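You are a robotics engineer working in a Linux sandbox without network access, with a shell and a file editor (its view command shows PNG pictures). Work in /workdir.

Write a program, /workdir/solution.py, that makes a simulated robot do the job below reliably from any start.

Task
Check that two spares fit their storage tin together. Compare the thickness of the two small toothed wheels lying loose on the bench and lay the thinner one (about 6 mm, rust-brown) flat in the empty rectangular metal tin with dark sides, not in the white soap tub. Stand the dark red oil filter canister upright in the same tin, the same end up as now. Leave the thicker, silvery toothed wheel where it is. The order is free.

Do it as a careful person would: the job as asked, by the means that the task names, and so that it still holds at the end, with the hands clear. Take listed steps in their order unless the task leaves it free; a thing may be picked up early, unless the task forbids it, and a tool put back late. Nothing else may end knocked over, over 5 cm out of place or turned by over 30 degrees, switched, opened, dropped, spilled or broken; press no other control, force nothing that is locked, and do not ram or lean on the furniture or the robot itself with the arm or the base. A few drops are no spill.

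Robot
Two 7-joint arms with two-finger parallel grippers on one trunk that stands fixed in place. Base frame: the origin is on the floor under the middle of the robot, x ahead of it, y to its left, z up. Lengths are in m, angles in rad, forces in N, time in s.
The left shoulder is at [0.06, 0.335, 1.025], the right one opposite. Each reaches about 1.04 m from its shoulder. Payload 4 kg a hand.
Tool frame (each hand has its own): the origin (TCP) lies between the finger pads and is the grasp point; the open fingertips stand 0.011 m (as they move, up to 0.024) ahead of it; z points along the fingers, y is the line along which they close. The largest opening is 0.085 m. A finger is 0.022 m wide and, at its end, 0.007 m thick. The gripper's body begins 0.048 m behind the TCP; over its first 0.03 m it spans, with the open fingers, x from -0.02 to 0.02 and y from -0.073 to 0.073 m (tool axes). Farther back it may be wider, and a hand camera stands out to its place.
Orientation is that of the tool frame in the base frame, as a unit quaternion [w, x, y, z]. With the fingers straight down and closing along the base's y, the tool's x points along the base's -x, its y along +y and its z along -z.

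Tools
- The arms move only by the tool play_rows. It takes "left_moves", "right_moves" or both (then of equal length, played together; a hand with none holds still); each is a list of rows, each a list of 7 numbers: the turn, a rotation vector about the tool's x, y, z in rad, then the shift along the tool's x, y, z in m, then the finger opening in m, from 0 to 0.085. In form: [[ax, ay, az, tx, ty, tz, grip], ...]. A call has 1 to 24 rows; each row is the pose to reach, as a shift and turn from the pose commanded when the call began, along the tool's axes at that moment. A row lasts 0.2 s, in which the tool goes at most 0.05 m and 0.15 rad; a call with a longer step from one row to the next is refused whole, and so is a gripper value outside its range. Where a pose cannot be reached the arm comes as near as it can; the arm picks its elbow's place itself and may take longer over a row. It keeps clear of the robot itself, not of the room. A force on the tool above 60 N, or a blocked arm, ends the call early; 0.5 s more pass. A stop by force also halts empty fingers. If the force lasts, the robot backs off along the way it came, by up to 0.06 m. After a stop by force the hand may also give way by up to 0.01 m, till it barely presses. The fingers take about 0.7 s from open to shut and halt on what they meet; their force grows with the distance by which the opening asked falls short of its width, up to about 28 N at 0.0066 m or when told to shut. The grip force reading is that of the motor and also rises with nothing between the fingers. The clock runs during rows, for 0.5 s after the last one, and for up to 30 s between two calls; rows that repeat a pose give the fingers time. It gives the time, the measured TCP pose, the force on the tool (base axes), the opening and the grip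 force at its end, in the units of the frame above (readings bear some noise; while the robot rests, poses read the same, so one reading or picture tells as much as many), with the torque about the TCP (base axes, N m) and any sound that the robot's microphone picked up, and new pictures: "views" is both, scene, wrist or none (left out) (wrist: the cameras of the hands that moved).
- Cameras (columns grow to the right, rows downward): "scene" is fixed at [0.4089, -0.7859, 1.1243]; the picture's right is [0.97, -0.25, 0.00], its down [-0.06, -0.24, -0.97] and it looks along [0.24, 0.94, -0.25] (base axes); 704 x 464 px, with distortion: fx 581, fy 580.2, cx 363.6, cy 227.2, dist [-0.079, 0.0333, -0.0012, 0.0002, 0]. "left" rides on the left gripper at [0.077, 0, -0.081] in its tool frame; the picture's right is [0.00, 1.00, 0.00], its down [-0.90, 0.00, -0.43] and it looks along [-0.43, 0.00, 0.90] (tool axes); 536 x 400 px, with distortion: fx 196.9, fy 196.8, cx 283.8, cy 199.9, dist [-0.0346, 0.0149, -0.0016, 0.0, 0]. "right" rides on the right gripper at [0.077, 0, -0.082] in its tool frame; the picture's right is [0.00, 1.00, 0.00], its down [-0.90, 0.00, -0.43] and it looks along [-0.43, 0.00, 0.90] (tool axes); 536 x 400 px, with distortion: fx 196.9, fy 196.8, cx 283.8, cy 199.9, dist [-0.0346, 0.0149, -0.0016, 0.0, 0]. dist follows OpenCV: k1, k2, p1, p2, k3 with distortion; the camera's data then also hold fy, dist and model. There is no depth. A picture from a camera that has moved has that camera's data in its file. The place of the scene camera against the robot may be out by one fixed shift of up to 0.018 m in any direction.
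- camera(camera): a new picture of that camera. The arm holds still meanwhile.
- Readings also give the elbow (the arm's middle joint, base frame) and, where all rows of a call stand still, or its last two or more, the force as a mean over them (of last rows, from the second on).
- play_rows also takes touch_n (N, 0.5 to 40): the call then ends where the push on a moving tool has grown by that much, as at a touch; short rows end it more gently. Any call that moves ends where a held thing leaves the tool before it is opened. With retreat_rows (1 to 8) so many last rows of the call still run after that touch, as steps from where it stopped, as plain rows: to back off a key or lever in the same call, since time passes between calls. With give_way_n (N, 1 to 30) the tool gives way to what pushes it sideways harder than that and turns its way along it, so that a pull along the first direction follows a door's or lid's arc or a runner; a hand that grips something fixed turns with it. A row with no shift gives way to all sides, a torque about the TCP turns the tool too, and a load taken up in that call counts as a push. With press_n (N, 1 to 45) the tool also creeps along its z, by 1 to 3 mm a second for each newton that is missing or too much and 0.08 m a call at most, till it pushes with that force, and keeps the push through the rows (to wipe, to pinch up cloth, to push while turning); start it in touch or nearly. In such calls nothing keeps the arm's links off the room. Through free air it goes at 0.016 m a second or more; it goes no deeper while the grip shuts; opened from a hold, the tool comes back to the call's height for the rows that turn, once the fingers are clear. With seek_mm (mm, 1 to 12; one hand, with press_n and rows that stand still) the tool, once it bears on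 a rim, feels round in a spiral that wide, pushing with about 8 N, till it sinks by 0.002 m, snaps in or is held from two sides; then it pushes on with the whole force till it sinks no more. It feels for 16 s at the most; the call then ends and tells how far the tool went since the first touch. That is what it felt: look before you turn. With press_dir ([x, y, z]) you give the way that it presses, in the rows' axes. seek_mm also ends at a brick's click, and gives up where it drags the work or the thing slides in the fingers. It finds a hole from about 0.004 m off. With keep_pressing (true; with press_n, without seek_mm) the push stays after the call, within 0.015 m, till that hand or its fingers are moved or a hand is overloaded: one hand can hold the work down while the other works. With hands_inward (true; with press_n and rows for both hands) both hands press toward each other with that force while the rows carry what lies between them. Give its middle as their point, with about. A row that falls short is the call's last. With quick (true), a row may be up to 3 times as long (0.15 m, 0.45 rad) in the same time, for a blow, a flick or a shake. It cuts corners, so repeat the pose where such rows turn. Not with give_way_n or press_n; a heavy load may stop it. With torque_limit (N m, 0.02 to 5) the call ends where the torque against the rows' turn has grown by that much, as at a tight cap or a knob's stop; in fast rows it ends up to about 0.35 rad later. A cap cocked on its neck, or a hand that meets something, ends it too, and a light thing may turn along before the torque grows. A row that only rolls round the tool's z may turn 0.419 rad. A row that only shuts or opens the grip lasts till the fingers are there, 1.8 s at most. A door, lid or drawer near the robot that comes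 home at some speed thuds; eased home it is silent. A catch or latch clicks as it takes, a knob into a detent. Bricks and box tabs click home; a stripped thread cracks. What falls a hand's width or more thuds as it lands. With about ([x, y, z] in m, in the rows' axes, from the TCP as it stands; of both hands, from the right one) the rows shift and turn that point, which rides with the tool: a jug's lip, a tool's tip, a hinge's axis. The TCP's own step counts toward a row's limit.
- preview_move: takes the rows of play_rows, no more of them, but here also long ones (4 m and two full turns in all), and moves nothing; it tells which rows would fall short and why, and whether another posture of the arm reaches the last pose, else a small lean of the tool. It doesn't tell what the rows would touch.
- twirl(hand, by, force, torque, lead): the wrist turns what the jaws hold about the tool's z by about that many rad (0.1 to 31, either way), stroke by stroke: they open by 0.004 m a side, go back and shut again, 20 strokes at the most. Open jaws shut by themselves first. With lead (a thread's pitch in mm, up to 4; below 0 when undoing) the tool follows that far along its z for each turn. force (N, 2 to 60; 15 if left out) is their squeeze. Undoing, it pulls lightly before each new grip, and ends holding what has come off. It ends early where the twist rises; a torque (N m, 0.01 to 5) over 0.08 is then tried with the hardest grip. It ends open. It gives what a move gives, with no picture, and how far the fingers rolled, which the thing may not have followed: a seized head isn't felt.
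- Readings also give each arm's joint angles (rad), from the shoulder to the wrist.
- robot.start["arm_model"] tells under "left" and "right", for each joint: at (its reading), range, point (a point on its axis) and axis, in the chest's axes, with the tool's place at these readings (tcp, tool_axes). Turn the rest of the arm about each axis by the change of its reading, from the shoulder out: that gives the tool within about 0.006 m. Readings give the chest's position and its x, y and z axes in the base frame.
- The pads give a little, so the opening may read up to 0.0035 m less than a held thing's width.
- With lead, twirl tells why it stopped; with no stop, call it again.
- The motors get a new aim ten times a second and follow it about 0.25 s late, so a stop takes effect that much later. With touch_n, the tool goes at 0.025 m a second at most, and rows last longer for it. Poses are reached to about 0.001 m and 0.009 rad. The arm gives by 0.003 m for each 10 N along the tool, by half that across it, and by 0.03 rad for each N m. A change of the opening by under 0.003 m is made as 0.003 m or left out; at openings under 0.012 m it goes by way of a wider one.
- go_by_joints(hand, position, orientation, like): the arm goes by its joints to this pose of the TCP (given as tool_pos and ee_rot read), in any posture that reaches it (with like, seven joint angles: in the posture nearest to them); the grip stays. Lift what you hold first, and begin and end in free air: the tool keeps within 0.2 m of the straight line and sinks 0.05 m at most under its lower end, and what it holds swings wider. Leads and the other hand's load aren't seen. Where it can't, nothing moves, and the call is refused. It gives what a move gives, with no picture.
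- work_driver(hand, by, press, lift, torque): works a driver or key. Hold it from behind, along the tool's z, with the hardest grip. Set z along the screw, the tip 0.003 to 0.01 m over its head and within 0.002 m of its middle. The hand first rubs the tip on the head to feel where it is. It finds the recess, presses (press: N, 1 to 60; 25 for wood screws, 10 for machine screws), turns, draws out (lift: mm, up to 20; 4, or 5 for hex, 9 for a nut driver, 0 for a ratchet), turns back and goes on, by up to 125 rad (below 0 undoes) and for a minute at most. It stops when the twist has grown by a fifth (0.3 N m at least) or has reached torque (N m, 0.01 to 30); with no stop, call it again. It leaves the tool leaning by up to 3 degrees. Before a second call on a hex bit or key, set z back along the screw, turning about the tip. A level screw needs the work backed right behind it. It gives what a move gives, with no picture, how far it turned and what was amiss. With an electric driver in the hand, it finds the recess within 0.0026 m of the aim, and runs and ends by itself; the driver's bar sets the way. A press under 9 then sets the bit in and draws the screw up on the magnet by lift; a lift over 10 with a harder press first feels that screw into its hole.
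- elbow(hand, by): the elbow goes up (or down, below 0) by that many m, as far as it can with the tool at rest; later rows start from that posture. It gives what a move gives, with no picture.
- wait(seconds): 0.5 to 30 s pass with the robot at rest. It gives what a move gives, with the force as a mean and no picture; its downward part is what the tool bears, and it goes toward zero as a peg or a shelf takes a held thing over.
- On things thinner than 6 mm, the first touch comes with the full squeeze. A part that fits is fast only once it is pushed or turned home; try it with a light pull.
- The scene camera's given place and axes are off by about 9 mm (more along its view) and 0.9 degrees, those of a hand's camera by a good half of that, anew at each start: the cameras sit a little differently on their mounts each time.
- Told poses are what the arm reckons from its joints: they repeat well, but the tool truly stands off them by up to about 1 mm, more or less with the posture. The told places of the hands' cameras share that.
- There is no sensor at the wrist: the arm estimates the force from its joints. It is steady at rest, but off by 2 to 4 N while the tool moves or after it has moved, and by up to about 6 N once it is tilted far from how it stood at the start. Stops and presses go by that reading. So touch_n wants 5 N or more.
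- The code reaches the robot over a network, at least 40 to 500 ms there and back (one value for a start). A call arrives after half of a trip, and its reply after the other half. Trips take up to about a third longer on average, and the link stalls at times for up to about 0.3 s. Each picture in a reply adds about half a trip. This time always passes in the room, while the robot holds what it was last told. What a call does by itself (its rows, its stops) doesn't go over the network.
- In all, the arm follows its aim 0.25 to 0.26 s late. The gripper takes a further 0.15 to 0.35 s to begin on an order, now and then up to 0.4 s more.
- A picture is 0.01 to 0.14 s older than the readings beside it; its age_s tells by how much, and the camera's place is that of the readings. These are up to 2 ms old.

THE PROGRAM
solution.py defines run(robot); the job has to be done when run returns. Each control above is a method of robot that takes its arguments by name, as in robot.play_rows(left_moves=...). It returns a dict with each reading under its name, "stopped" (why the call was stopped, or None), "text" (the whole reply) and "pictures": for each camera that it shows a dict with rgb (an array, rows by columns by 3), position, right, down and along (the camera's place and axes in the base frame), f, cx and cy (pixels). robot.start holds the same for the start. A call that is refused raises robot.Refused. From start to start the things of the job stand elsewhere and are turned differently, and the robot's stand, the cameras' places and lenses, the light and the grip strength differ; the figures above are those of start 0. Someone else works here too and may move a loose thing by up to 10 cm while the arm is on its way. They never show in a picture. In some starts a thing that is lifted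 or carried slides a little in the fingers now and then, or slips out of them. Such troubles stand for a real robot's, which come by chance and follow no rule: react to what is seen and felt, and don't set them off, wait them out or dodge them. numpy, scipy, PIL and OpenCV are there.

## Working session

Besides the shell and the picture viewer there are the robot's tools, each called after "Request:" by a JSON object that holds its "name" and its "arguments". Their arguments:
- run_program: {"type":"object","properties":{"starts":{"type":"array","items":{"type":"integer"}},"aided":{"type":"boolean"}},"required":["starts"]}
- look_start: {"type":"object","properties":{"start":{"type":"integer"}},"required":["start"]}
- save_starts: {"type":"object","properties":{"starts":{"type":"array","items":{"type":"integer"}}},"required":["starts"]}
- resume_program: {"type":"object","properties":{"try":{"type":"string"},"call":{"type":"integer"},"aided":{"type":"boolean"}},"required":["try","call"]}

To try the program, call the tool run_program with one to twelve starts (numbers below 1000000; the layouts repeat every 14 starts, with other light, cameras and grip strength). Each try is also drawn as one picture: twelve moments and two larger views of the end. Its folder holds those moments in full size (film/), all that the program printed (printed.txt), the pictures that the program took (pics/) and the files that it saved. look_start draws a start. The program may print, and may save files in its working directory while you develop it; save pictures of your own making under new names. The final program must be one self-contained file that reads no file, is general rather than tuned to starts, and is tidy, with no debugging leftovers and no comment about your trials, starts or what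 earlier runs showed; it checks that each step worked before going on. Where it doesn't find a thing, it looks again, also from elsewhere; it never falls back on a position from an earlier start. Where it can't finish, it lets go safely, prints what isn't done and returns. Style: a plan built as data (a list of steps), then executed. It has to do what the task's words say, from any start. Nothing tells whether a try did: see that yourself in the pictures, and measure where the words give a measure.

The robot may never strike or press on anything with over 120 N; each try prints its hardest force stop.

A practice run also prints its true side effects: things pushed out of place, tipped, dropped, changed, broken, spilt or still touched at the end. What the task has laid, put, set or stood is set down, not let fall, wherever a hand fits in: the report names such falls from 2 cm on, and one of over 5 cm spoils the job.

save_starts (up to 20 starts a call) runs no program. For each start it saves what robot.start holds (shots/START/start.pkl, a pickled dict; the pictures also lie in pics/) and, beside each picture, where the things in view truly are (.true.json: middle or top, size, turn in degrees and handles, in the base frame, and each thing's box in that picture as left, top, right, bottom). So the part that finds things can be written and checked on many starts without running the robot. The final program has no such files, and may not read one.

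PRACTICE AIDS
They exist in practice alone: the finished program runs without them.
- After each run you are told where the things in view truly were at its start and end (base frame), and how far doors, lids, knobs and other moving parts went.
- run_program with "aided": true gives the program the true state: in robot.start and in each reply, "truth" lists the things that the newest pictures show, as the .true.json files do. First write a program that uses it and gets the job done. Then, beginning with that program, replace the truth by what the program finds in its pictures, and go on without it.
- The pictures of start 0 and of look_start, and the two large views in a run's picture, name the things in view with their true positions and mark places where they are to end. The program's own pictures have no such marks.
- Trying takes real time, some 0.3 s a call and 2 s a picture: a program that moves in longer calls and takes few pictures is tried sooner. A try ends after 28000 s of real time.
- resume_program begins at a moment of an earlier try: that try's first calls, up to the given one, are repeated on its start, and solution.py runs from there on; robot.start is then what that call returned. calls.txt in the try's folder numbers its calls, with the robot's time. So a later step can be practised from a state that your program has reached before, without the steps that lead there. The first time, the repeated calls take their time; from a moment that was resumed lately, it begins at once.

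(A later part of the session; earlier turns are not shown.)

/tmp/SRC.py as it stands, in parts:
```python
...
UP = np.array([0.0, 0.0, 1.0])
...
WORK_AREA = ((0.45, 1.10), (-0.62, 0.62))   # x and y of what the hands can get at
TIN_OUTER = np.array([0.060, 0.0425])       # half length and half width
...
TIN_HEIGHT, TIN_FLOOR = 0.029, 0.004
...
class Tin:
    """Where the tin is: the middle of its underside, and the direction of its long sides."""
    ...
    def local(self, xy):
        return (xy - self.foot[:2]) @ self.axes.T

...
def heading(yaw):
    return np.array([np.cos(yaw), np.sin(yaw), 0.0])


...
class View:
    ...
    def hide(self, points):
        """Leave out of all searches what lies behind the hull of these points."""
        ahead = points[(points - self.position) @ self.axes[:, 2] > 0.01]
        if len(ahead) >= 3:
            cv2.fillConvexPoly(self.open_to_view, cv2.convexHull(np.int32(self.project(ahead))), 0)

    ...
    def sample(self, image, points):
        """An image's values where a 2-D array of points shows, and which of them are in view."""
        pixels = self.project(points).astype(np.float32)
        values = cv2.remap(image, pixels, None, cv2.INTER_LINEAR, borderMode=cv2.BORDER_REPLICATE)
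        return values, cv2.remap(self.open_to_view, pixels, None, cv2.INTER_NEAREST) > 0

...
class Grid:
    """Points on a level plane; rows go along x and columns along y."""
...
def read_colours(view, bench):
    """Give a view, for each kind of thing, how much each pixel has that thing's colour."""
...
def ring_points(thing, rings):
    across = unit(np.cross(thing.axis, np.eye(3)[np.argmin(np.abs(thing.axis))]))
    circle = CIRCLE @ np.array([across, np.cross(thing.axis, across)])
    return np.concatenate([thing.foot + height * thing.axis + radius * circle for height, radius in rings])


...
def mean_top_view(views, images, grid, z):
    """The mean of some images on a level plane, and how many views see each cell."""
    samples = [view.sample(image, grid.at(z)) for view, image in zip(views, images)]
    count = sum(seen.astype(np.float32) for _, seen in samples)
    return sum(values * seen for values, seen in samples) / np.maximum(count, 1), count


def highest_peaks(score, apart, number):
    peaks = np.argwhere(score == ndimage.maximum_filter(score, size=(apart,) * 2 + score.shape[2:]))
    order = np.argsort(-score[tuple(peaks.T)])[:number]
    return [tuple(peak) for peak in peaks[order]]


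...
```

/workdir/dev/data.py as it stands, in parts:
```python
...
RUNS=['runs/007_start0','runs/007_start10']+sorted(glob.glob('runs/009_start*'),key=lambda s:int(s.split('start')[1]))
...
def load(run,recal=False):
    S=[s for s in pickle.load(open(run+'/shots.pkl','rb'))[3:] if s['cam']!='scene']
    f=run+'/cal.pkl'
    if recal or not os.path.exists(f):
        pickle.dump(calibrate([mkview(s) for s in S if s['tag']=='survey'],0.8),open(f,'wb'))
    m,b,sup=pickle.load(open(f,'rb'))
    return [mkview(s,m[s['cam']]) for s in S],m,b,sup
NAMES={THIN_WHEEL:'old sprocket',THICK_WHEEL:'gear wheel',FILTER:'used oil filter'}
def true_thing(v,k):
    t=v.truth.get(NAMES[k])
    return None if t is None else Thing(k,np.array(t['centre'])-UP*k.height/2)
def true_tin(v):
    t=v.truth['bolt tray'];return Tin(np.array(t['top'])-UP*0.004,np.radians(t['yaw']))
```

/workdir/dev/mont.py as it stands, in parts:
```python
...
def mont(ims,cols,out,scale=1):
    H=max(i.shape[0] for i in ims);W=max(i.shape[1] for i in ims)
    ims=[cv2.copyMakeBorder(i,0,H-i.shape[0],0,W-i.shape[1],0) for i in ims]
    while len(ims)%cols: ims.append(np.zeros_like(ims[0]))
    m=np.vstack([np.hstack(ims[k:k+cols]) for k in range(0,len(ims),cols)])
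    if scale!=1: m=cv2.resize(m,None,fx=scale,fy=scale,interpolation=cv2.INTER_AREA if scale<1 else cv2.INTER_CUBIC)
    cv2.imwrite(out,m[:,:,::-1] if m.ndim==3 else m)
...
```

```bash
cd /workdir; cat dev/explib.py dev/exp4.py dev/data.py dev/mont.py dev/t_fit.py
```

```text
import numpy as np, pickle, cv2
from scipy.spatial.transform import Rotation as Rot
UP=np.array([0,0,1.0])
def frame(yaw,tilt):
    h=np.array([np.cos(yaw),np.sin(yaw),0]);z=np.sin(tilt)*h-np.cos(tilt)*UP;x=np.cos(tilt)*h+np.sin(tilt)*UP
    return np.column_stack([x,np.cross(z,x),z])
SH={'left':np.array([.06,.335,1.025]),'right':np.array([.06,-.335,1.025])}
def tip(w):
    y=0.037-(0.0854-w)/2
    return 0.011+np.sqrt(0.0575**2-y*y)-0.044
def need_tilt(h,p,yaw,reach=0.72):
    for t in np.radians(np.arange(0,60,1)):
        if np.linalg.norm(p-0.3095*frame(yaw,t)[:,2]-SH[h])<reach: return t
    return np.radians(60)
class Rig:
    def __init__(s,robot):
        s.r=robot;s.last=robot.start;s.grip={h:0.085 for h in SH};s.shots=[];s.truth={};s.note(robot.start)
    def note(s,rep,tag=''):
        s.last=rep
        for t in rep.get('truth',[]) or []: s.truth[t['name']]=t
        for k,p in (rep.get('pictures') or {}).items():
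            d=dict(p);d['cam']=k;d['tag']=tag;d['truth']=dict(s.truth)
            if k in SH: d['p'],d['R']=s.pose(k);d['open']=rep[k+'_opening']
            s.shots.append(d)
        if rep.get('stopped'): print('STOPPED',rep['stopped'])
        return rep
    def pose(s,h):
        q=s.last[h+'_ee_rot'];return np.array(s.last[h+'_tool_pos']),Rot.from_quat([*q[1:],q[0]]).as_matrix()
    def rows(s,h,p,R,step=0.04,turn=0.12,n=None):
        p0,R0=s.pose(h);rv=Rot.from_matrix(R0.T@R).as_rotvec();d=R0.T@(p-p0)
        n=n or max(1,int(np.ceil(max(np.linalg.norm(d)/step,np.linalg.norm(rv)/turn))))
        return [[*(rv*k/n),*(d*k/n),s.grip[h]] for k in range(1,n+1)]
    def move(s,h,p,R,step=0.04,hold=1,tag=None,**kw):
        while True:
            rows=s.rows(h,np.array(p),R,step)
            done=len(rows)+hold<=24
            rows=(rows+[rows[-1]]*hold)[:24]
            rows=[[float(v) for v in r] for r in rows]
            rep=s.note(s.r.play_rows(**{h+'_moves':rows},views='wrist' if (tag and done) else 'none',**kw),tag)
            if done or rep['stopped']: break
        p1,R1=s.pose(h)
        print(h,tag,'t',rep['t'],'err',np.round((p1-p)*1000,1),np.round(Rot.from_matrix(R.T@R1).as_rotvec(),3),'F',rep[h+'_force'],'w',rep[h+'_opening'],rep[h+'_grip_force'],'q',np.round(rep[h+'_joint angles'],2))
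        return rep
    def flip(s):
        kw={}
        for h in SH:
            j=s.last[h+'_joint angles'][6];sg=-np.sign(j)*(1 if h=='left' else -1)
            kw[h+'_moves']=[[0,0,float(sg*np.pi*k/9),0,0,0,0.085] for k in range(1,10)]
        rep=s.note(s.r.play_rows(**kw));print(rep['text'])
    def setgrip(s,h,w,tag=None):
        s.grip[h]=w
        rep=s.note(s.r.play_rows(**{h+'_moves':[[0,0,0,0,0,0,w]]*2},views='wrist' if tag else 'none'),tag)
        print(h,'grip',w,'->',rep[h+'_opening'],rep[h+'_grip_force'],'F',rep[h+'_force'],rep[h+'_tool_pos'],'t',rep['t'])
        return rep
    def save(s): pickle.dump(s.shots,open('shots.pkl','wb'))
import sys,pickle
D=np.radians
SPOTS=np.stack(np.meshgrid(np.arange(-33,33.1,1)/1000,np.arange(-15,15.1,1)/1000,indexing='ij'),-1).reshape(-1,2)
WALL=np.min(TIN_INNER-np.abs(SPOTS),axis=1)-0.024
GAP=np.linalg.norm(SPOTS[:,None]-SPOTS[None],axis=2)-0.048
ROOM=np.minimum(GAP,WALL[None]).max(1)
def rc(hand,pose,lift):
    s=max(pose.stretch(hand),pose.shifted(UP*lift).stretch(hand))
    return np.inf if s>FULL_REACH else (max(0,s-EASY_REACH)/0.03)**2
def best_pick(hand,tilt,th,obs):
    b=(np.inf,None)
    for d in D(np.arange(-90,91,10)):
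        p=Pose.putting(grip_point(th.kind,tilt),th.foot,bearing(hand,th.foot)+d,tilt);c=rc(hand,p,0.042)+0.2*d*d
        if c<b[0]:
            c+=3*(max(0,0.012-clearance(p.place(hand_points(th.kind.approach)),obs))/0.012)**2
            if c<b[0]: b=(c,p)
    return b
def best_place(hand,tilt,kind,tin,other,obs):
    b=(np.inf,None,None,None);gp=grip_point(kind,tilt)
    room=ROOM if other is None else np.linalg.norm(SPOTS-tin.local(other.foot[:2]),axis=1)-0.048
    for k in range(-60,60):
        yaw=tin.yaw+D(3*k);d=(yaw-bearing(hand,tin.foot)+np.pi)%(2*np.pi)-np.pi
        if abs(d)>D(100): continue
        yaw=bearing(hand,tin.foot)+d
        p=Pose.putting(gp,tin.spot(np.zeros(2)),yaw,tilt);P=p.place(hand_points(0.048));L=tin.local(P[P[:,2]<tin.top+0.001,:2])
        m=np.minimum(WALL,room)
        if len(L): m=np.minimum(m,np.minimum((TIN_INNER-L.max(0)-SPOTS).min(1),(TIN_INNER+L.min(0)+SPOTS).min(1)))
        sc=m+0.05*room+0.02*WALL
        for half in (SPOTS[:,0]>0,SPOTS[:,0]<0):
            i=np.argmax(np.where(half,sc,-1));f=tin.spot(SPOTS[i]);q=Pose.putting(gp,f,yaw,tilt)
            c=rc(hand,q,0.038)+0.2*d*d+6*(max(0,0.005-m[i])/0.005)**2
            if c<b[0]:
                c+=3*(max(0,0.012-clearance(q.place(hand_points(0.052)),obs))/0.012)**2
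                if c<b[0]: b=(c,q,f,m[i])
    return b
def run(robot):
    out=sys.stdout;sys.stdout=open('log.txt','w');res=[]
    g=Rig(robot)
    try: job(robot,g,res)
    finally:
        g.save();sys.stdout.close();sys.stdout=out
        for r in res: print(*r)
def job(robot,g,res):
    g.flip()
    def both(poses,tag):
        n=max(len(g.rows(h,p.position,p.axes)) for h,p in poses.items())
        kw={}
        for h,p in poses.items():
            r=g.rows(h,p.position,p.axes,n=n);kw[h+'_moves']=[[float(v) for v in x] for x in r+r[-1:]*2]
        g.note(robot.play_rows(**kw,views='wrist' if tag else 'none'),tag)
    cam=np.array([0.077,0,-0.082])
    for x,ys,H,yaw,tilt in ((0.72,(0.22,-0.22),0.33,0,22),(0.78,(0.33,-0.15),0.26,45,12),(0.78,(0.22,-0.22),0.24,0,36),(0.78,(0.15,-0.33),0.26,-45,16)):
        both({h:Pose.putting(cam,np.array([x,y,0.8+H]),D(yaw),D(tilt)).within_reach(h) for h,y in zip(SIDE,ys)},'survey')
    park={h:Pose(np.array([0.45,0.45*s,1.05]),0,D(20)) for h,s in SIDE.items()}
    both(park,None)
    def mv(h,p,**kw): return g.move(h,p.position,p.axes,**kw)
    def state():
        T=g.truth;th=lambda k,n:Thing(k,np.array(T[n]['centre'])-UP*k.height/2)
        return Tin(np.array(T['bolt tray']['top'])-UP*0.004,D(T['bolt tray']['yaw'])),{THIN_WHEEL:th(THIN_WHEEL,'old sprocket'),THICK_WHEEL:th(THICK_WHEEL,'gear wheel'),FILTER:th(FILTER,'used oil filter')}
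    cur=None
    for kind,tn in ((THIN_WHEEL,'old sprocket'),(FILTER,'used oil filter')):
      for attempt in range(10):
        tin,T=state();th=T[kind]
        if g.truth[tn]['tilt']>10: res.append(('leaning',g.truth[tn]));return
        if tin.holds(th): break
        obs=[t for k,t in T.items() if k is not kind];other=T[THIN_WHEEL] if kind is FILTER else None
        plans=[]
        for h in SIDE:
            for tilt in D(np.arange(0,46,3)):
                a=best_pick(h,tilt,th,obs+[tin])
                if a[0]<np.inf:
                    b=best_place(h,tilt,kind,tin,other,obs);plans.append((a[0]+b[0]+1.5*tilt**2,h,tilt,a,b))
        c,h,tilt,a,b=min(plans,key=lambda p:p[0])
        if c==np.inf: res.append(('no plan',));return
        attempt==0 and res.append((kind.name,h,'tilt',round(np.degrees(tilt)),'yaws',round(np.degrees(a[1].yaw)),round(np.degrees(b[1].yaw)),'spot',np.round(tin.local(b[2][:2])*1000),'m',round(b[3]*1000,1),'cost',round(c,2)))
        if cur and cur!=h: mv(cur,park[cur])
        cur=h;p=a[1];g.grip[h]=kind.approach
        mv(h,p.at_height(0.95).within_reach(h),tag='high '+tn)
        if np.linalg.norm(state()[1][kind].foot-th.foot)>0.003: res.append(('moved high',));continue
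        mv(h,p.shifted(UP*0.04),hold=2,tag='low '+tn)
        if np.linalg.norm(state()[1][kind].foot-th.foot)>0.003: res.append(('moved low',));mv(h,p.at_height(0.95).within_reach(h));continue
        if kind is THIN_WHEEL:
            mv(h,p.shifted(UP*0.005),step=0.005,touch_n=6);mv(h,p.shifted(-UP*0.008),step=0.001,hold=0,touch_n=6)
            pp,RR=g.pose(h);z=(pp+RR@finger_corner(kind.approach))[2];p=p.shifted(UP*(z-0.8));mv(h,p,hold=2)
        else: mv(h,p,step=0.005,touch_n=6)
        w=g.setgrip(h,0.0,tag='shut '+tn)[h+'_opening'];t0=g.last['t']
        def rel():
            pp,RR=g.pose(h);return np.round(tool_axes(0,tilt)@RR.T@(np.array(g.truth[tn]['centre'])-pp)*1000),g.truth[tn]['tilt']
        r0=rel()
        def lost(where):
            if g.last[h+'_opening']>0.04 and 'left the tool' not in (g.last['stopped'] or ''): return False
            pp,RR=g.pose(h);tl=g.last['t']-t0;g.setgrip(h,kind.approach,tag='lost '+tn);g.move(h,Pose(pp,p.yaw,tilt).at_height(0.95).within_reach(h).position,RR,tag='lost high '+tn)
            res.append(('  lost',where,round(tl,1),np.round(pp,3),g.truth[tn]['centre'],g.truth[tn]['tilt']));return True
        up=p.shifted(UP*CARRY_HEIGHT);mv(h,up,step=0.01)
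        if lost('lift'): continue
        goal=b[1].shifted(UP*(CARRY_HEIGHT-0.004));way=[goal]
        if kind is THIN_WHEEL:
            held=hand_points(0.048)
            for off,fr in [(o,f) for o in (0,-0.03,0.03,-0.06,0.06,-0.09,0.09,-0.12,-0.15) for f in (0.5,0.3,0.7,0.85)]:
                via=up.toward(goal,fr).shifted(np.array([off,0,0]));ps=[up.toward(via,f) for f in np.linspace(0,1,10)]+[via.toward(goal,f) for f in np.linspace(0,1,10)]
                if all(clearance(q.place(held),[T[FILTER]])>0.015 and T[FILTER].distance(q.position[:2])>0.045 and q.stretch(h)<FULL_REACH for q in ps): break
            else: res.append(('no way',));return
            if off: way=[via,goal]
        for q in way:
            mv(h,q,step=0.02,hold=2,tag='hover '+tn)
            if g.last['stopped']: break
        if lost('carry'): continue
        r1=rel();tin2,T2=state()
        if np.linalg.norm(tin2.foot-tin.foot)>0.003: res.append(('  tin moved',tin2.foot-tin.foot))
        b=best_place(h,tilt,kind,tin2,T2[THIN_WHEEL] if kind is FILTER else None,obs);q=b[1]
        if q is None: res.append(('no place',));return
        mv(h,q.shifted(UP*(CARRY_HEIGHT-0.004)),step=0.02,hold=2,tag='hover '+tn)
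        if lost('adjust'): continue
        mv(h,q.shifted(UP*0.005),step=0.005,touch_n=6,tag='in '+tn)
        if lost('down'): continue
        if not g.last['stopped']: mv(h,q.shifted(-UP*0.008),step=0.001,hold=0,touch_n=6)
        res.append(('  w',w,'rel',r0,r1,rel(),'dz',round((g.pose(h)[0]-q.position)[2]*1000,1),'held',round(g.last['t']-t0,1)))
        g.setgrip(h,kind.release)
        mv(h,q.shifted(UP*0.038),step=0.008)
        g.grip[h]=0.085
        mv(h,q.at_height(0.94).within_reach(h),tag='after '+tn)
        tin3,T3=state();res.append(('  at',np.round(tin3.local(T3[kind].foot[:2])*1000),g.truth[tn]['tilt'],'tin shift',np.round((tin3.foot-tin2.foot)*1000)))
        mv(h,Pose.putting(cam,tin3.foot+UP*0.22-0.05*heading(q.yaw),bearing(h,tin3.foot),D(38)).within_reach(h),tag='after2 '+tn)
    both(park,None)
import sys,glob,pickle,time,os
sys.path.insert(0,'/workdir/dev')
from mont import mont,label
src=''.join(open(f).read() for f in sorted(glob.glob('/workdir/src/*.py')))
exec(compile(src,'SRC','exec'),globals())
open('/tmp/SRC.py','w').write(src)
RUNS=['runs/007_start0','runs/007_start10']+sorted(glob.glob('runs/009_start*'),key=lambda s:int(s.split('start')[1]))
def mkview(s,mount=None):
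    v=View(s['cam'],s,s['p'],s['R'],s['open'],np.zeros(6) if mount is None else mount);v.tag=s['tag'];v.truth=s['truth'];return v
def load(run,recal=False):
    S=[s for s in pickle.load(open(run+'/shots.pkl','rb'))[3:] if s['cam']!='scene']
    f=run+'/cal.pkl'
    if recal or not os.path.exists(f):
        pickle.dump(calibrate([mkview(s) for s in S if s['tag']=='survey'],0.8),open(f,'wb'))
    m,b,sup=pickle.load(open(f,'rb'))
    return [mkview(s,m[s['cam']]) for s in S],m,b,sup
NAMES={THIN_WHEEL:'old sprocket',THICK_WHEEL:'gear wheel',FILTER:'used oil filter'}
def true_thing(v,k):
    t=v.truth.get(NAMES[k])
    return None if t is None else Thing(k,np.array(t['centre'])-UP*k.height/2)
def true_tin(v):
    t=v.truth['bolt tray'];return Tin(np.array(t['top'])-UP*0.004,np.radians(t['yaw']))
import pickle,sys,cv2,numpy as np
def mont(ims,cols,out,scale=1):
    H=max(i.shape[0] for i in ims);W=max(i.shape[1] for i in ims)
    ims=[cv2.copyMakeBorder(i,0,H-i.shape[0],0,W-i.shape[1],0) for i in ims]
    while len(ims)%cols: ims.append(np.zeros_like(ims[0]))
    m=np.vstack([np.hstack(ims[k:k+cols]) for k in range(0,len(ims),cols)])
    if scale!=1: m=cv2.resize(m,None,fx=scale,fy=scale,interpolation=cv2.INTER_AREA if scale<1 else cv2.INTER_CUBIC)
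    cv2.imwrite(out,m[:,:,::-1] if m.ndim==3 else m)
def label(im,t):
    im=np.ascontiguousarray(im).copy();cv2.putText(im,str(t),(3,14),0,0.5,(0,255,0),1);return im
if __name__=='__main__':
    S=pickle.load(open(sys.argv[1]+'/shots.pkl','rb'))
    idx=eval(sys.argv[2]) if len(sys.argv)>2 else range(3,len(S))
    mont([label(S[i]['rgb'],f"{i} {S[i]['cam']} {S[i]['tag']}") for i in idx if i<len(S)],int(sys.argv[3]) if len(sys.argv)>3 else 4,'/tmp/a.jpg',float(sys.argv[4]) if len(sys.argv)>4 else 1)
from data import *
from collections import defaultdict
A=defaultdict(list)
for r in RUNS:
    V,m,b,sup=load(r)
    for v in V: read_colours(v,b)
    S=[v for v in V if v.tag=='survey'];tin=true_tin(S[-1]);t0=time.time();line=r[9:]
    for k in NAMES:
        tr=true_thing(S[-1],k)
        c=[fit_thing(S,Thing(k,np.append(xy,b)),tin) for xy in blobs(S,k,b,Grid(WORK_AREA,0.002))]
        c=sorted([x for x in c if x],key=lambda x:-x.match)
        line+=f' | {np.round((c[0].foot-tr.foot)[:2]*1000,1)} {np.round([x.match for x in c[:3]],2)}'
    print(line,'%.1fs'%(time.time()-t0))
    for v in V:
        if v.tag=='survey' or v.tag.startswith('lost'): continue
        for k in (THIN_WHEEL,FILTER):
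            if NAMES[k] not in v.tag and not v.tag.startswith('after'): continue
            tr=true_thing(v,k);held=v.tag.startswith(('hover','in'))
            yaw=np.arctan2(v.tool_rotation[1,0],v.tool_rotation[0,0])
            f=fit_thing([v],replace(tr,foot=tr.foot+(0 if held else np.array([0.003,0.002,0]))),true_tin(v),IN_HAND if held else STANDING,yaw)
            if f: A[k.name,v.tag].append([*(Rotation.from_rotvec(-UP*yaw).apply(f.foot-tr.foot)*1000),np.degrees(f.lean),f.match])
for n,a in sorted(A.items()):
    a=np.array(a);print(n,len(a),'mean',np.round(a.mean(0),2),'sd',np.round(a.std(0)[:3],2),'max',np.round(np.abs(a).max(0)[:4],1),'minmatch',round(a[:,4].min(),2))
```

```bash
cd /workdir; python dev/mont.py runs/009_start4 "range(3,11)" 3 1; python - <<'E'
import pickle
S=pickle.load(open('runs/009_start4/shots.pkl','rb'))
for i,s in enumerate(S): print(i,s['cam'],s['tag'],end=' | ')
print(S[-1]['truth'].keys())
print(S[-1]['truth']['bolt tray'],S[-1]['truth']['tin of bolts'])
print({k:v for k,v in S[5].items() if k not in('rgb','truth')})
E
nproc; free -g
```

```text
0 scene  | 1 right  | 2 left  | 3 right survey | 4 left survey | 5 right survey | 6 left survey | 7 right survey | 8 left survey | 9 right survey | 10 left survey | 11 right high old sprocket | 12 right low old sprocket | 13 right shut old sprocket | 14 right hover old sprocket | 15 right lost old sprocket | 16 right lost high old sprocket | 17 left high old sprocket | 18 left low old sprocket | 19 left shut old sprocket | 20 left hover old sprocket | 21 left hover old sprocket | 22 left in old sprocket | 23 left after old sprocket | 24 left after2 old sprocket | 25 left high used oil filter | 26 left low used oil filter | 27 left shut used oil filter | 28 left hover used oil filter | 29 left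 hover used oil filter | 30 left in used oil filter | 31 left after used oil filter | 32 left after2 used oil filter | dict_keys(['old sprocket', 'bolt tray', 'used oil filter', 'tin of bolts', 'gear wheel', 'new inner tube valve', 'red valve tool', 'left bench drawer', 'new inner tube', 'soap brush', 'thirteenth length of the rear tyre bead', 'right bench drawer', 'sponge', 'fifteenth length of the rear tyre bead', 'wooden bearer'])
{'name': 'bolt tray', 'top': [0.822, 0.093, 0.804], 'size': [0.114, 0.079], 'yaw': 85.0} {'name': 'tin of bolts', 'centre': [0.822, 0.093, 0.814], 'size': [0.12, 0.085, 0.028], 'yaw': 85.0, 'tilt': 0, 'foot_top_z': [0.8, 0.828]}
{'position': array([ 0.7783, -0.1494,  1.0598]), 'right': array([ 0.7081, -0.7062, -0.0011]), 'down': array([-0.6868, -0.6889,  0.232 ]), 'along': array([-0.1646, -0.1636, -0.9727]), 'f': 196.9, 'cx': 283.8, 'cy': 199.9, 'fy': 196.8, 'dist': array([-0.0346,  0.0149, -0.0016,  0.    ,  0.    ]), 'model': 'radial', 'age_s': 0.048, 'cam': 'right', 'tag': 'survey', 'p': array([ 0.7385, -0.1908,  0.9646]), 'R': array([[ 0.69111082,  0.70765738,  0.1469247 ],
       [ 0.69176229, -0.70655428,  0.14915089],
       [ 0.209358  , -0.00144283, -0.977838  ]]), 'open': 0.0853}
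2
               total        used        free      shared  buff/cache   available
Mem:               3           0           3           0           0           3
Swap:              0           0           0
```

View /tmp/a.jpg

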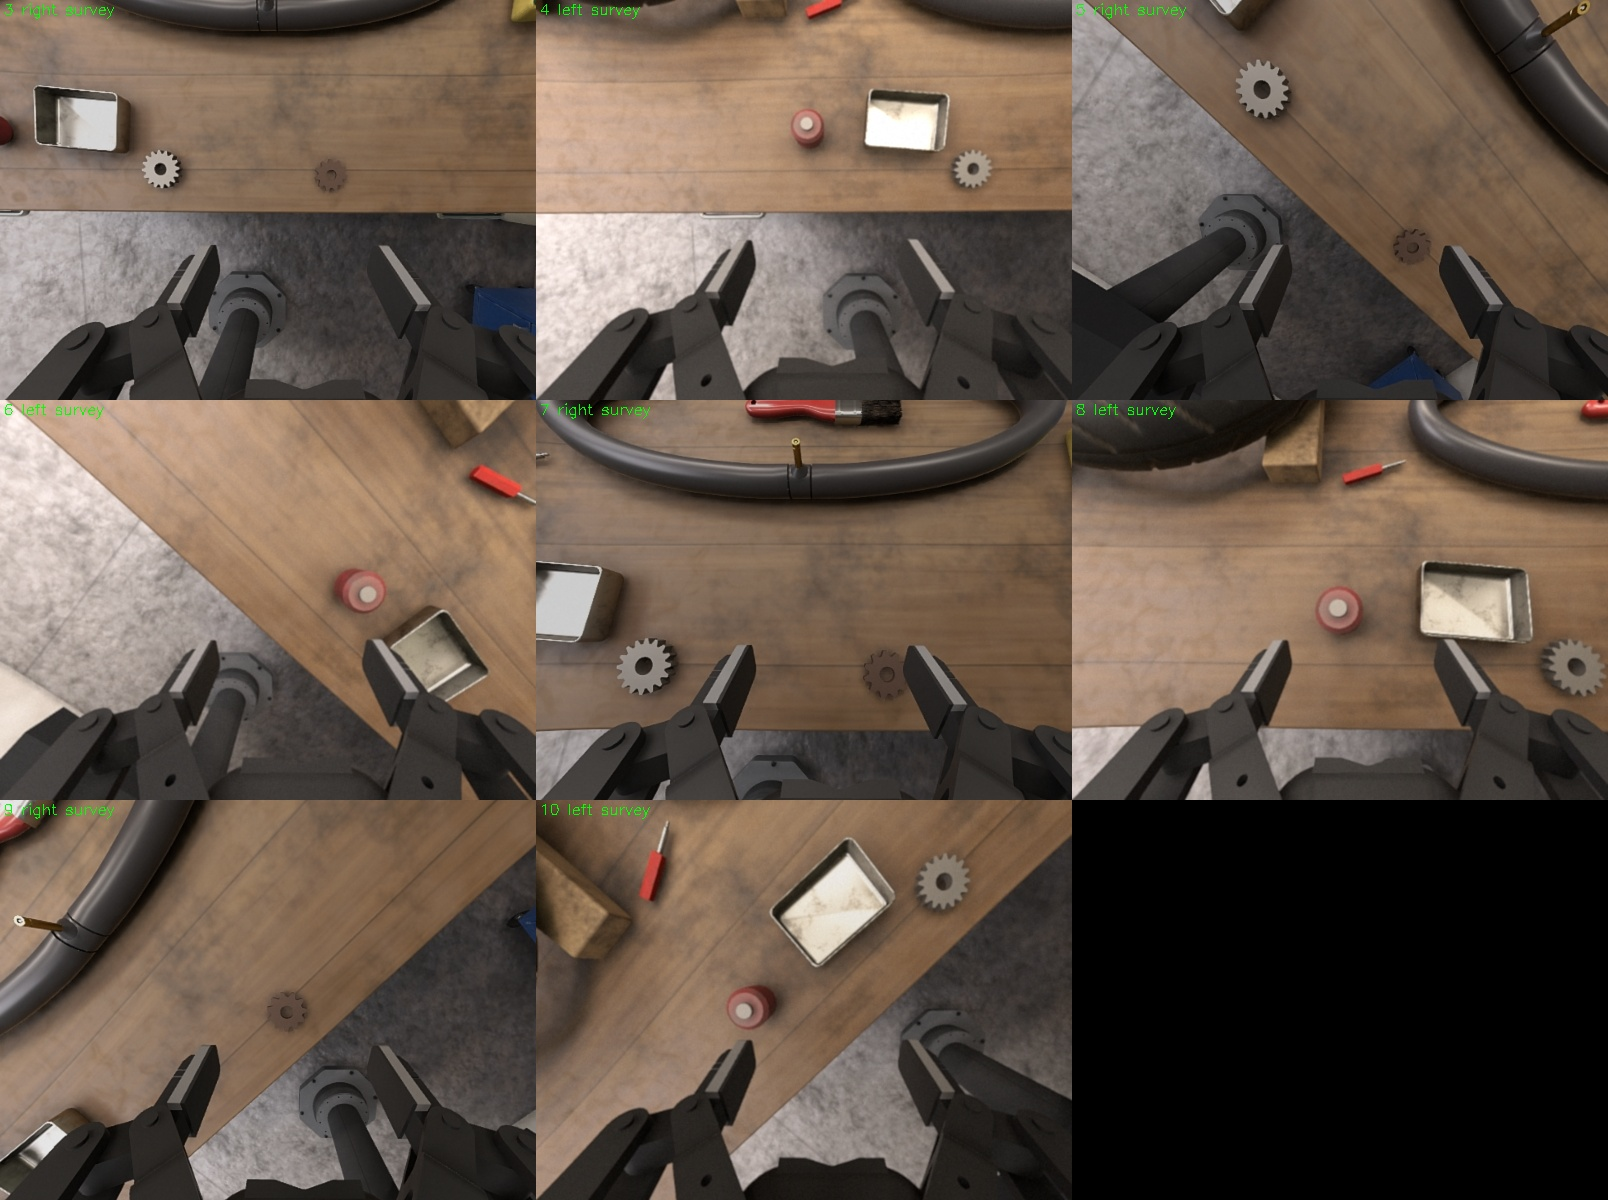

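```bash
cd /workdir; python dev/mont.py runs/009_start4 "[18,19,21,22,23,24,27,29,32]" 3 1
```

```text
(no output)
```

View /tmp/a.jpg

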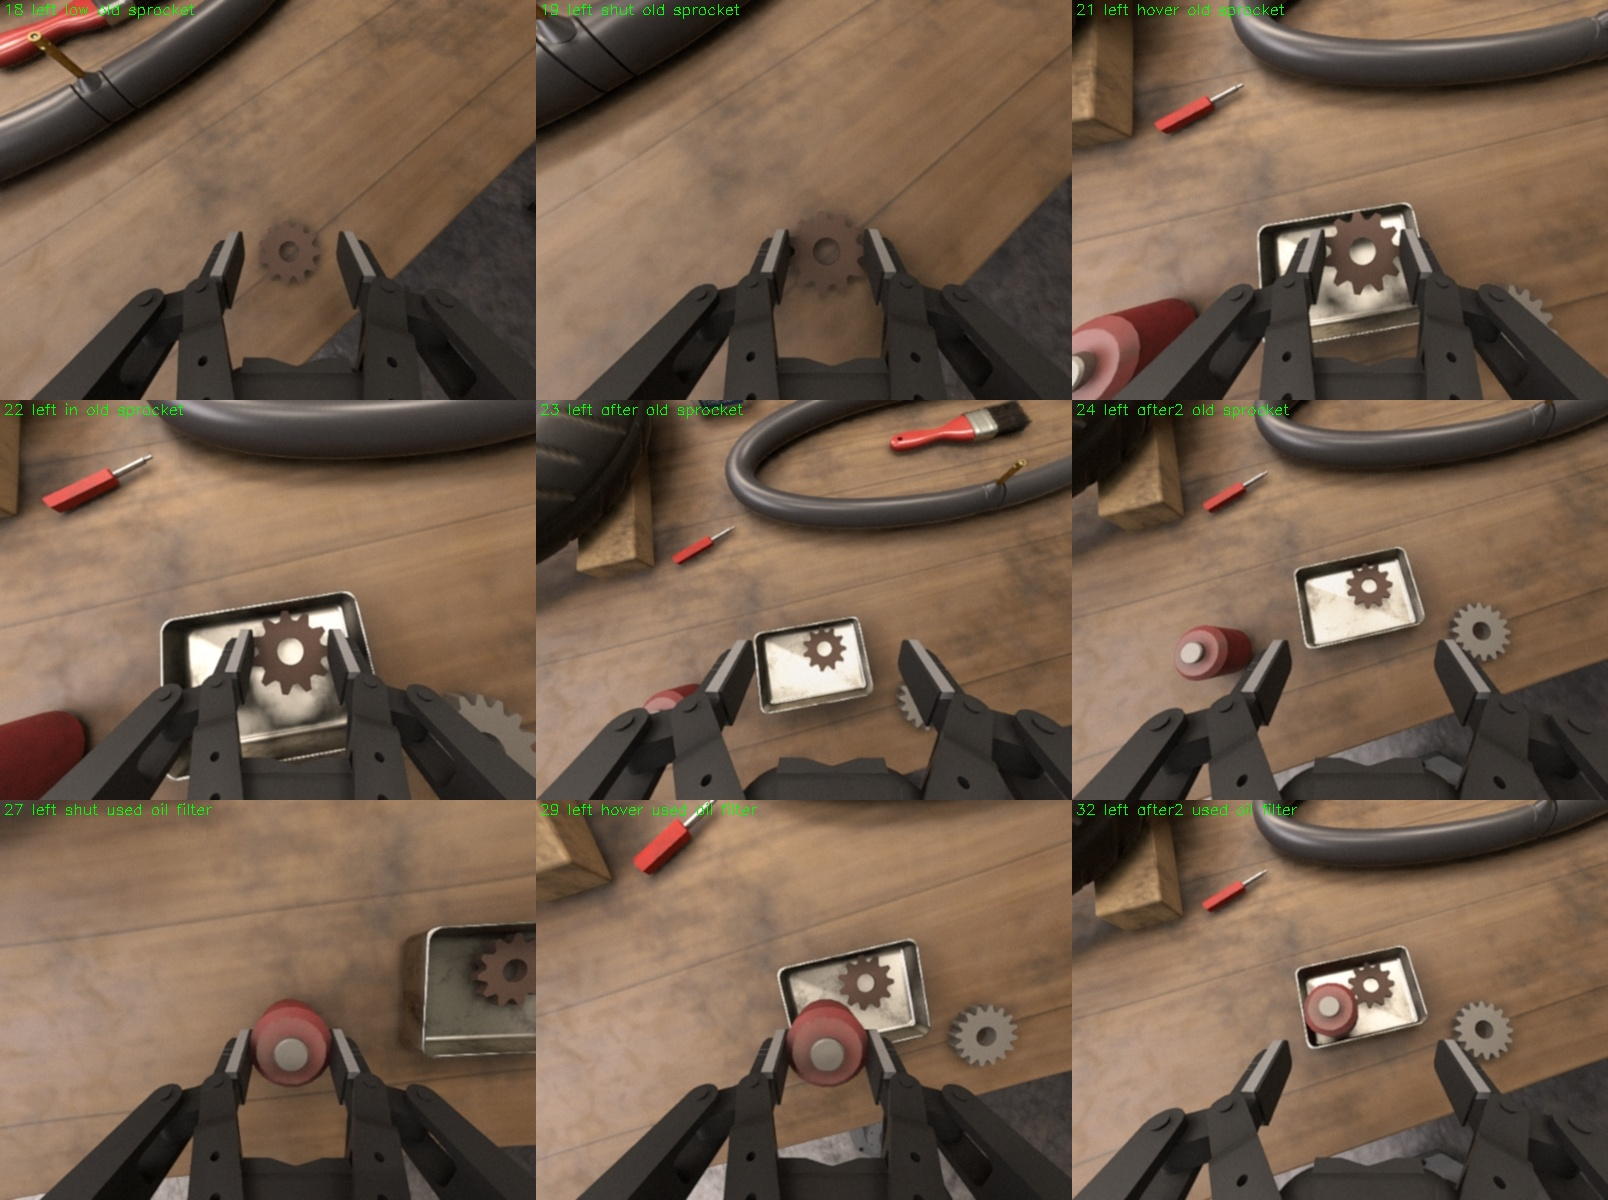

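```bash
cd /workdir; cat > dev/t_rim.py <<'E'
from data import *
import matplotlib; matplotlib.use('Agg')
import matplotlib.pyplot as plt
offs=np.arange(-10,10.1,0.25)/1000
fig,ax=plt.subplots(2,4,figsize=(16,8))
P={0:[],1:[]}
for r in RUNS:
    V,m,b,sup=load(r)
    for v in V:
        if not v.tag.startswith(('after','hover old','survey')) or 'bolt tray' not in v.truth: continue
        read_colours(v,b);tin=true_tin(v)
        raw=np.float32(np.log(v.rgb+12).mean(2))
        for k in range(4):
            n=heading(tin.yaw+k*np.pi/2);t=heading(tin.yaw+(k+1)*np.pi/2)
            s=np.linspace(-1,1,30)*(TIN_OUTER[1-k%2]-0.012)
            pts=tin.foot+UP*0.029+n*(TIN_OUTER[k%2]+offs[None,:,None])+t*s[:,None,None]
            tr,seen=v.sample(np.dstack([raw,v.grey,v.traits[...,1]]),pts)
            ok=seen.all(1)
            if ok.sum()<15: continue
            p=np.median(tr[ok],0);p[:,0]-=p[:,0].mean()
            P[int(n@(v.position-tin.foot)>TIN_OUTER[k%2])].append(p)
for f in P:
    a=np.array(P[f]);print(len(a))
    for c in range(3):
        ax[f,c].plot(offs*1000,a[::6,:,c].T,lw=0.4);ax[f,c].plot(offs*1000,a[:,:,c].mean(0),'k',lw=3);ax[f,c].grid()
    ridge=ndimage.gaussian_filter1d(a[:,:,0],3,axis=1)-ndimage.gaussian_filter1d(a[:,:,0],8,axis=1)
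    ax[f,3].hist(offs[20+ridge[:,20:-20].argmax(1)]*1000,40)
plt.savefig('/tmp/a.png',dpi=80)
E
python dev/t_rim.py
```

```text
Traceback (most recent call last):
  File "/workdir/dev/t_rim.py", line 2, in <module>
    import matplotlib; matplotlib.use('Agg')
    ^^^^^^^^^^^^^^^^^
ModuleNotFoundError: No module named 'matplotlib'
```

View /tmp/a.png

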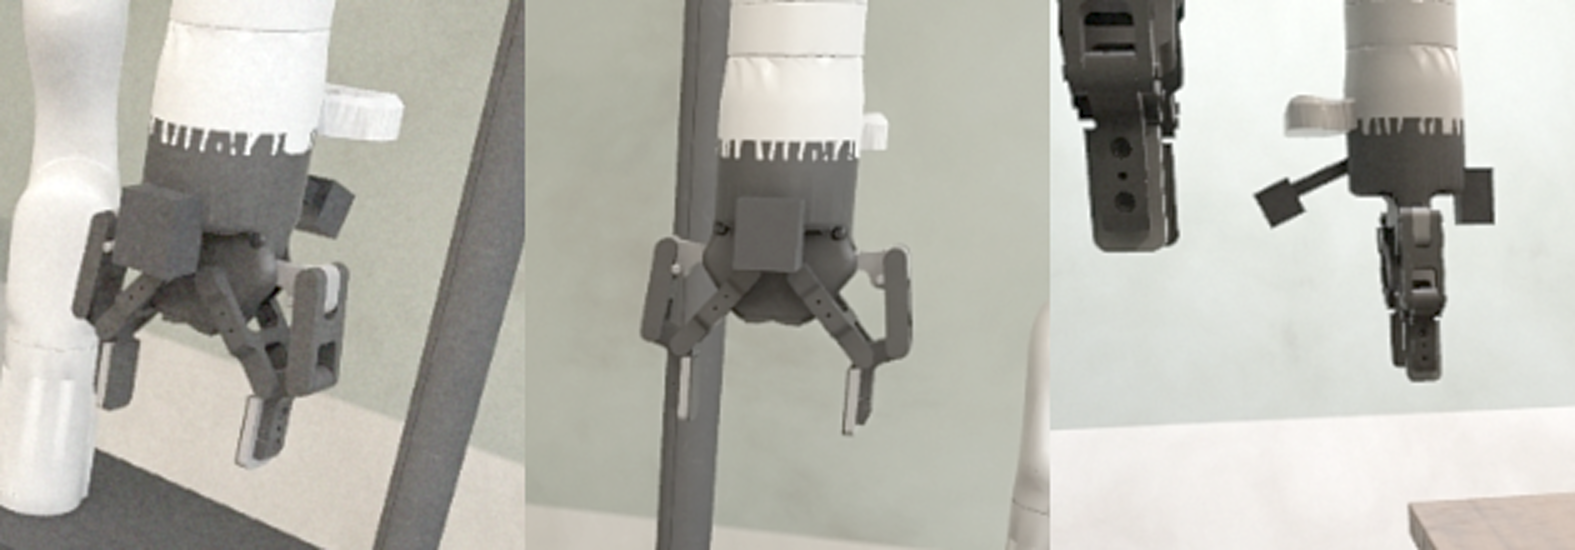

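```bash
cd /workdir; python - <<'E'
s=open('dev/t_rim.py').read()
s=s.replace("import matplotlib; matplotlib.use('Agg')\nimport matplotlib.pyplot as plt\n","").replace("fig,ax=plt.subplots(2,4,figsize=(16,8))\n","")
s=s[:s.index("for f in P:")]+'''
ims=[]
for f in P:
    a=np.array(P[f]);print(len(a))
    for c,(lo,hi) in enumerate(((-1.2,1.2),(-0.05,1.05),(-1.3,0.8))):
        im=np.full((300,400,3),255,np.uint8)
        for x in range(0,400,40): cv2.line(im,(x,0),(x,300),(200,200,200) if x!=200 else (255,0,0))
        pl=lambda y,col,w: cv2.polylines(im,[np.int32(np.c_[200+offs*20000,300-(y-lo)/(hi-lo)*300])],False,col,w,cv2.LINE_AA)
        for y in a[::7,:,c]: pl(y,tuple(int(x) for x in np.random.randint(60,220,3)),1)
        pl(a[:,:,c].mean(0),(0,0,0),3);ims.append(im)
    ridge=ndimage.gaussian_filter1d(a[:,:,0],3,axis=1)-ndimage.gaussian_filter1d(a[:,:,0],8,axis=1)
    print('ridge at',np.percentile(offs[20+ridge[:,20:-20].argmax(1)]*1000,[1,5,25,50,75,95,99]),'height',np.round(np.percentile(ridge[:,20:-20].max(1),[1,5,25,50,75]),2))
    g=-ndimage.gaussian_filter1d(a[:,:,1],3,axis=1,order=1)
    print('grey edge at',np.percentile(offs[20+g[:,20:-20].argmax(1)]*1000,[1,5,25,50,75,95,99]))
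mont(ims,3,'/tmp/a.jpg')
'''
open('dev/t_rim.py','w').write(s)
E
python dev/t_rim.py
```

```text
391
ridge at [-3.575 -2.875 -2.    -1.5   -1.    -0.25   0.25 ] height [0.05 0.11 0.17 0.22 0.27]
grey edge at [-5.   -1.5  -0.5   0.25  0.75  1.5   2.3 ]
139
ridge at [-4.81  -2.025 -1.25  -0.75   0.     0.75   1.81 ] height [0.07 0.1  0.13 0.17 0.21]
grey edge at [-0.75  -0.25   0.5    1.     2.25   3.775  4.655]
```

View /tmp/a.jpg

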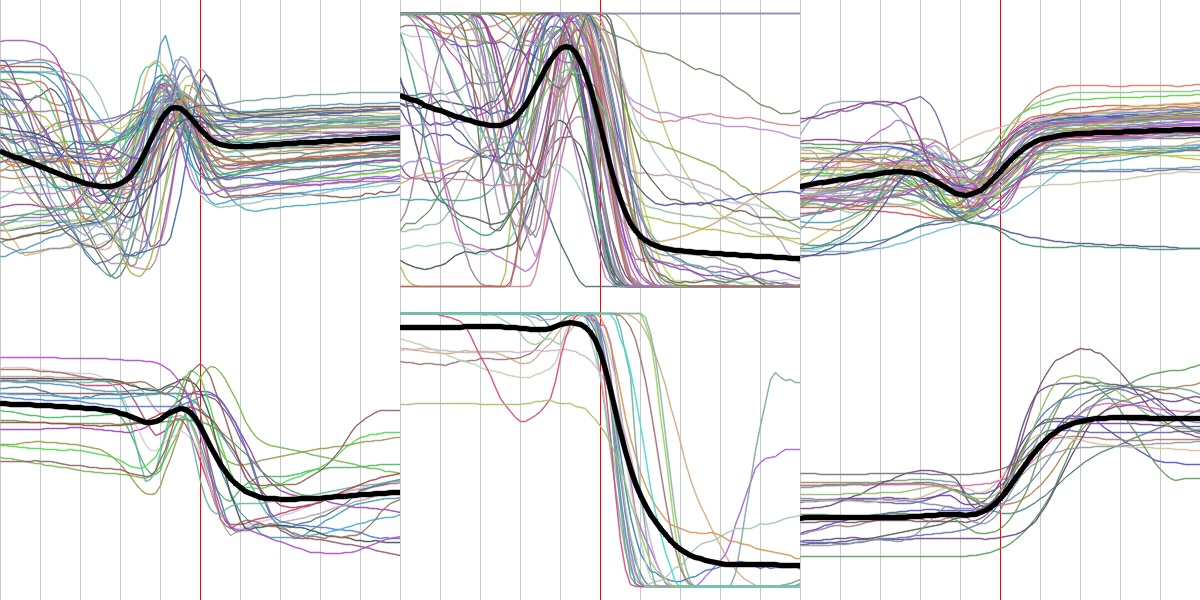

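```bash
cd /workdir; cat > src/35_tin.py <<'E'

RIM = TIN_OUTER - 0.0013        # the bright line along the top of the walls
ACROSS = np.arange(-0.012, 0.0121, 0.0004)


def rim_response(views, tin, wall):
    """How much the views look like a rim, at places along a wall and to either side of it."""
    along = np.arange(-1, 1.001, 0.002 / RIM[1 - wall % 2]) * (RIM[1 - wall % 2] - 0.008)
    outward, sideways = (heading(tin.yaw + k * np.pi / 2) for k in (wall, wall + 1))
    points = (tin.foot + UP * TIN_HEIGHT + outward * (RIM[wall % 2] + ACROSS[:, None])
              + sideways * along[:, None, None])
    total, weight = np.zeros((2,) + points.shape[:2])
    for view in views:
        distance = np.linalg.norm(view.position - points.mean((0, 1)))
        gap = outward * max(0.0026, 2 * distance / view.focal[0])
        (on, seen), (inner, seen_in), (outer, seen_out) = (
            view.sample(view.traits, points + shift) for shift in (0, -gap, gap))
        ridge = np.tanh((on - inner)[..., 0] / 0.3) + np.tanh((on - outer)[..., 0] / 0.3)
        step = np.tanh((outer - on)[..., 1] / 0.5)
        counts = (seen & seen_in & seen_out) * min(1.0, 0.2 / distance) ** 2
        total += counts * (ridge + step) / 3
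        weight += counts
    return along, total, weight


def fit_tin(views, guess):
    """Move a guess until the rim lies best on the views; None if too little of it shows."""
    tin = guess
    for turns in (np.linspace(-0.15, 0.15, 21), np.linspace(-0.03, 0.03, 21)):
        total, weight = np.zeros((2, len(turns), 2, len(ACROSS)))
        for wall in range(4):
            along, *maps = rim_response(views, tin, wall)
            rows = np.arange(len(along))[None, :, None]
            columns = (np.arange(len(ACROSS)) * np.ones((len(turns), 1, 1))
                       - turns[:, None, None] * along[None, :, None] / (ACROSS[1] - ACROSS[0]))
            for sums, image in zip((total, weight), maps):
                sheared = ndimage.map_coordinates(image, np.broadcast_arrays(rows, columns), order=1)
                sums[:, wall % 2] += sheared.sum(1)[:, ::1 if wall < 2 else -1]
        score = total / (weight + 3.0)
        turn = np.argmax((score.max(2) * np.sqrt(weight.mean((0, 2)))).sum(1))
        best = score[turn].argmax(1)
        if weight[turn, [0, 1], best].min() < 3.0:
            return None
        shift = np.append(ACROSS[best] @ tin.axes, 0)
        tin = Tin(tin.foot + shift, tin.yaw + turns[turn], float(score[turn].max(1).min()))
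    return tin


def tin_guesses(views, bench, grid):
    """The likeliest places for a grey oblong of the tin's size on the wood."""
    grey, count = mean_top_view(views, [view.grey for view in views], grid, bench + TIN_HEIGHT)
    contrast = np.float32((grey - 0.5) * (count > 0))
    offsets = np.arange(-42, 43) * 0.002
    cells = np.stack(np.meshgrid(offsets, offsets, indexing="ij"), axis=-1)
    yaws = np.arange(0, np.pi, np.pi / 24)
    scores = []
    for yaw in yaws:
        inset = Tin(np.zeros(3), yaw).inset(cells)
        inside, outside = inset > -0.002, (inset < -0.004) & (inset > -0.016)
        scores.append(cv2.filter2D(contrast, -1, np.float32(inside / inside.sum() - outside / outside.sum())))
    score, turn = np.max(scores, axis=0), np.argmax(scores, axis=0)
    return [Tin(np.append(grid.xy[peak], bench), yaws[turn[peak]])
            for peak in highest_peaks(score, 25, 4) if score[peak] > 0.2]
E
cat > dev/t_tin.py <<'E'
from data import *
from collections import defaultdict
A=defaultdict(list);rng=np.random.default_rng(0)
def err(f,tr): return [*(tr.local(f.foot[:2])*1000),np.degrees((f.yaw-tr.yaw+np.pi/2)%np.pi-np.pi/2),f.match]
for r in RUNS:
    V,m,b,sup=load(r)
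    for v in V: read_colours(v,b)
    S=[v for v in V if v.tag=='survey'];tr=true_tin(S[-1]);t0=time.time()
    c=[fit_tin(S,g) for g in tin_guesses(S,b,Grid(WORK_AREA,0.002))]
    c=sorted([x for x in c if x],key=lambda x:-x.match)
    print(r[9:],np.round(err(c[0],tr),1),np.round([x.match for x in c],2),'%.1fs'%(time.time()-t0))
    for v in V:
        if not v.tag.startswith(('after','hover','in')): continue
        tr=true_tin(v)
        if v.tag.startswith(('hover','in')):
            k=[k for k in NAMES if NAMES[k] in v.tag][0];th=true_thing(v,k)
            if np.linalg.norm(th.foot[:2]-tr.foot[:2])>0.05: continue
            v.hide(ring_points(th,((0,0.026),(k.height,0.026))))
        f=fit_tin([v],Tin(tr.foot+np.append(rng.uniform(-0.004,0.004,2),b-0.8),tr.yaw+rng.uniform(-.05,.05)))
        A[v.tag].append(err(f,tr) if f else [np.nan]*4)
        f=fit_tin([v],Tin(tr.foot+np.append(heading(rng.uniform(0,7))[:2]*rng.uniform(0.02,0.1),b-0.8),tr.yaw+rng.uniform(-.5,.5)))
        A['false'].append([0,0,0,f.match] if f else [np.nan]*4)
for n,a in sorted(A.items()):
    a=np.array(a);print(n,len(a),'none',np.isnan(a[:,0]).sum(),'sd',np.round(np.sqrt(np.nanmean(a**2,0))[:3],2),'max',np.round(np.nanmax(np.abs(a),0)[:3],1),'match',np.round(np.nanpercentile(a[:,3],[0,10,50,90,100]),2))
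E
python dev/t_tin.py
```

```text
start0 [-0.8  0.4  0.2  0.6] [0.58 0.04 0.02 0.02] 0.6s
start10 [-0.3  0.7  0.3  0.6] [0.56 0.05 0.04 0.02] 0.6s
start2 [-0.4  0.8 -0.5  0.5] [0.46 0.05 0.04 0.03] 0.6s
start3 [ 0.3  0.1 -0.1  0.5] [0.53 0.03 0.02 0.01] 0.6s
start4 [ 0.7 -0.3  0.1  0.5] [0.46 0.04 0.02 0.01] 0.6s
start5 [-0.2  0.  -0.1  0.6] [0.61 0.03 0.02 0.01] 0.5s
start6 [-0.  -0.8 -0.3  0.6] [0.62 0.05 0.04 0.04] 0.5s
start7 [ 0.   0.8 -0.1  0.5] [0.52 0.05 0.02 0.01] 0.6s
start8 [ 0.4 -0.4  0.1  0.5] [0.54 0.04 0.04 0.03] 0.6s
start9 [-1.7  0.7  0.2  0.6] [0.56 0.05 0.03 0.01] 0.5s
start12 [ 0.9 -0.1 -0.3  0.5] [0.54 0.03 0.03] 0.5s
start13 [19.3  1.3 -0.6  0.1] [0.1  0.07 0.03 0.02] 0.6s
start14 [-0.8  0.   0.2  0.7] [0.67 0.08 0.03 0.02] 0.5s
start15 [-0.3  0.6 -0.4  0.6] [0.55 0.08 0.06 0.04] 0.5s
after old sprocket 14 none 0 sd [0.75 0.83 0.29] max [1.5 1.3 0.6] match [0.55 0.59 0.68 0.73 0.75]
after used oil filter 14 none 0 sd [0.86 0.69 0.34] max [2.  1.3 0.8] match [0.36 0.54 0.63 0.71 0.76]
after2 old sprocket 14 none 0 sd [0.48 0.69 0.28] max [1.  1.6 0.6] match [0.42 0.48 0.58 0.71 0.75]
after2 used oil filter 14 none 0 sd [0.55 0.59 0.26] max [1.6 1.3 0.5] match [0.4  0.42 0.59 0.69 0.75]
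false 140 none 13 sd [0. 0. 0.] max [0. 0. 0.] match [0.01 0.01 0.03 0.08 0.4 ]
hover old sprocket 28 none 0 sd [0.7  0.79 0.33] max [1.7 1.3 0.8] match [0.54 0.66 0.71 0.77 0.8 ]
hover used oil filter 28 none 0 sd [0.79 0.75 0.43] max [2.2 1.3 1. ] match [0.55 0.59 0.73 0.77 0.79]
in old sprocket 14 none 0 sd [0.74 0.85 0.46] max [1.4 1.5 0.8] match [0.57 0.64 0.74 0.78 0.79]
in used oil filter 14 none 0 sd [0.74 0.79 0.47] max [1.9 1.3 0.9] match [0.54 0.59 0.72 0.79 0.81]
```

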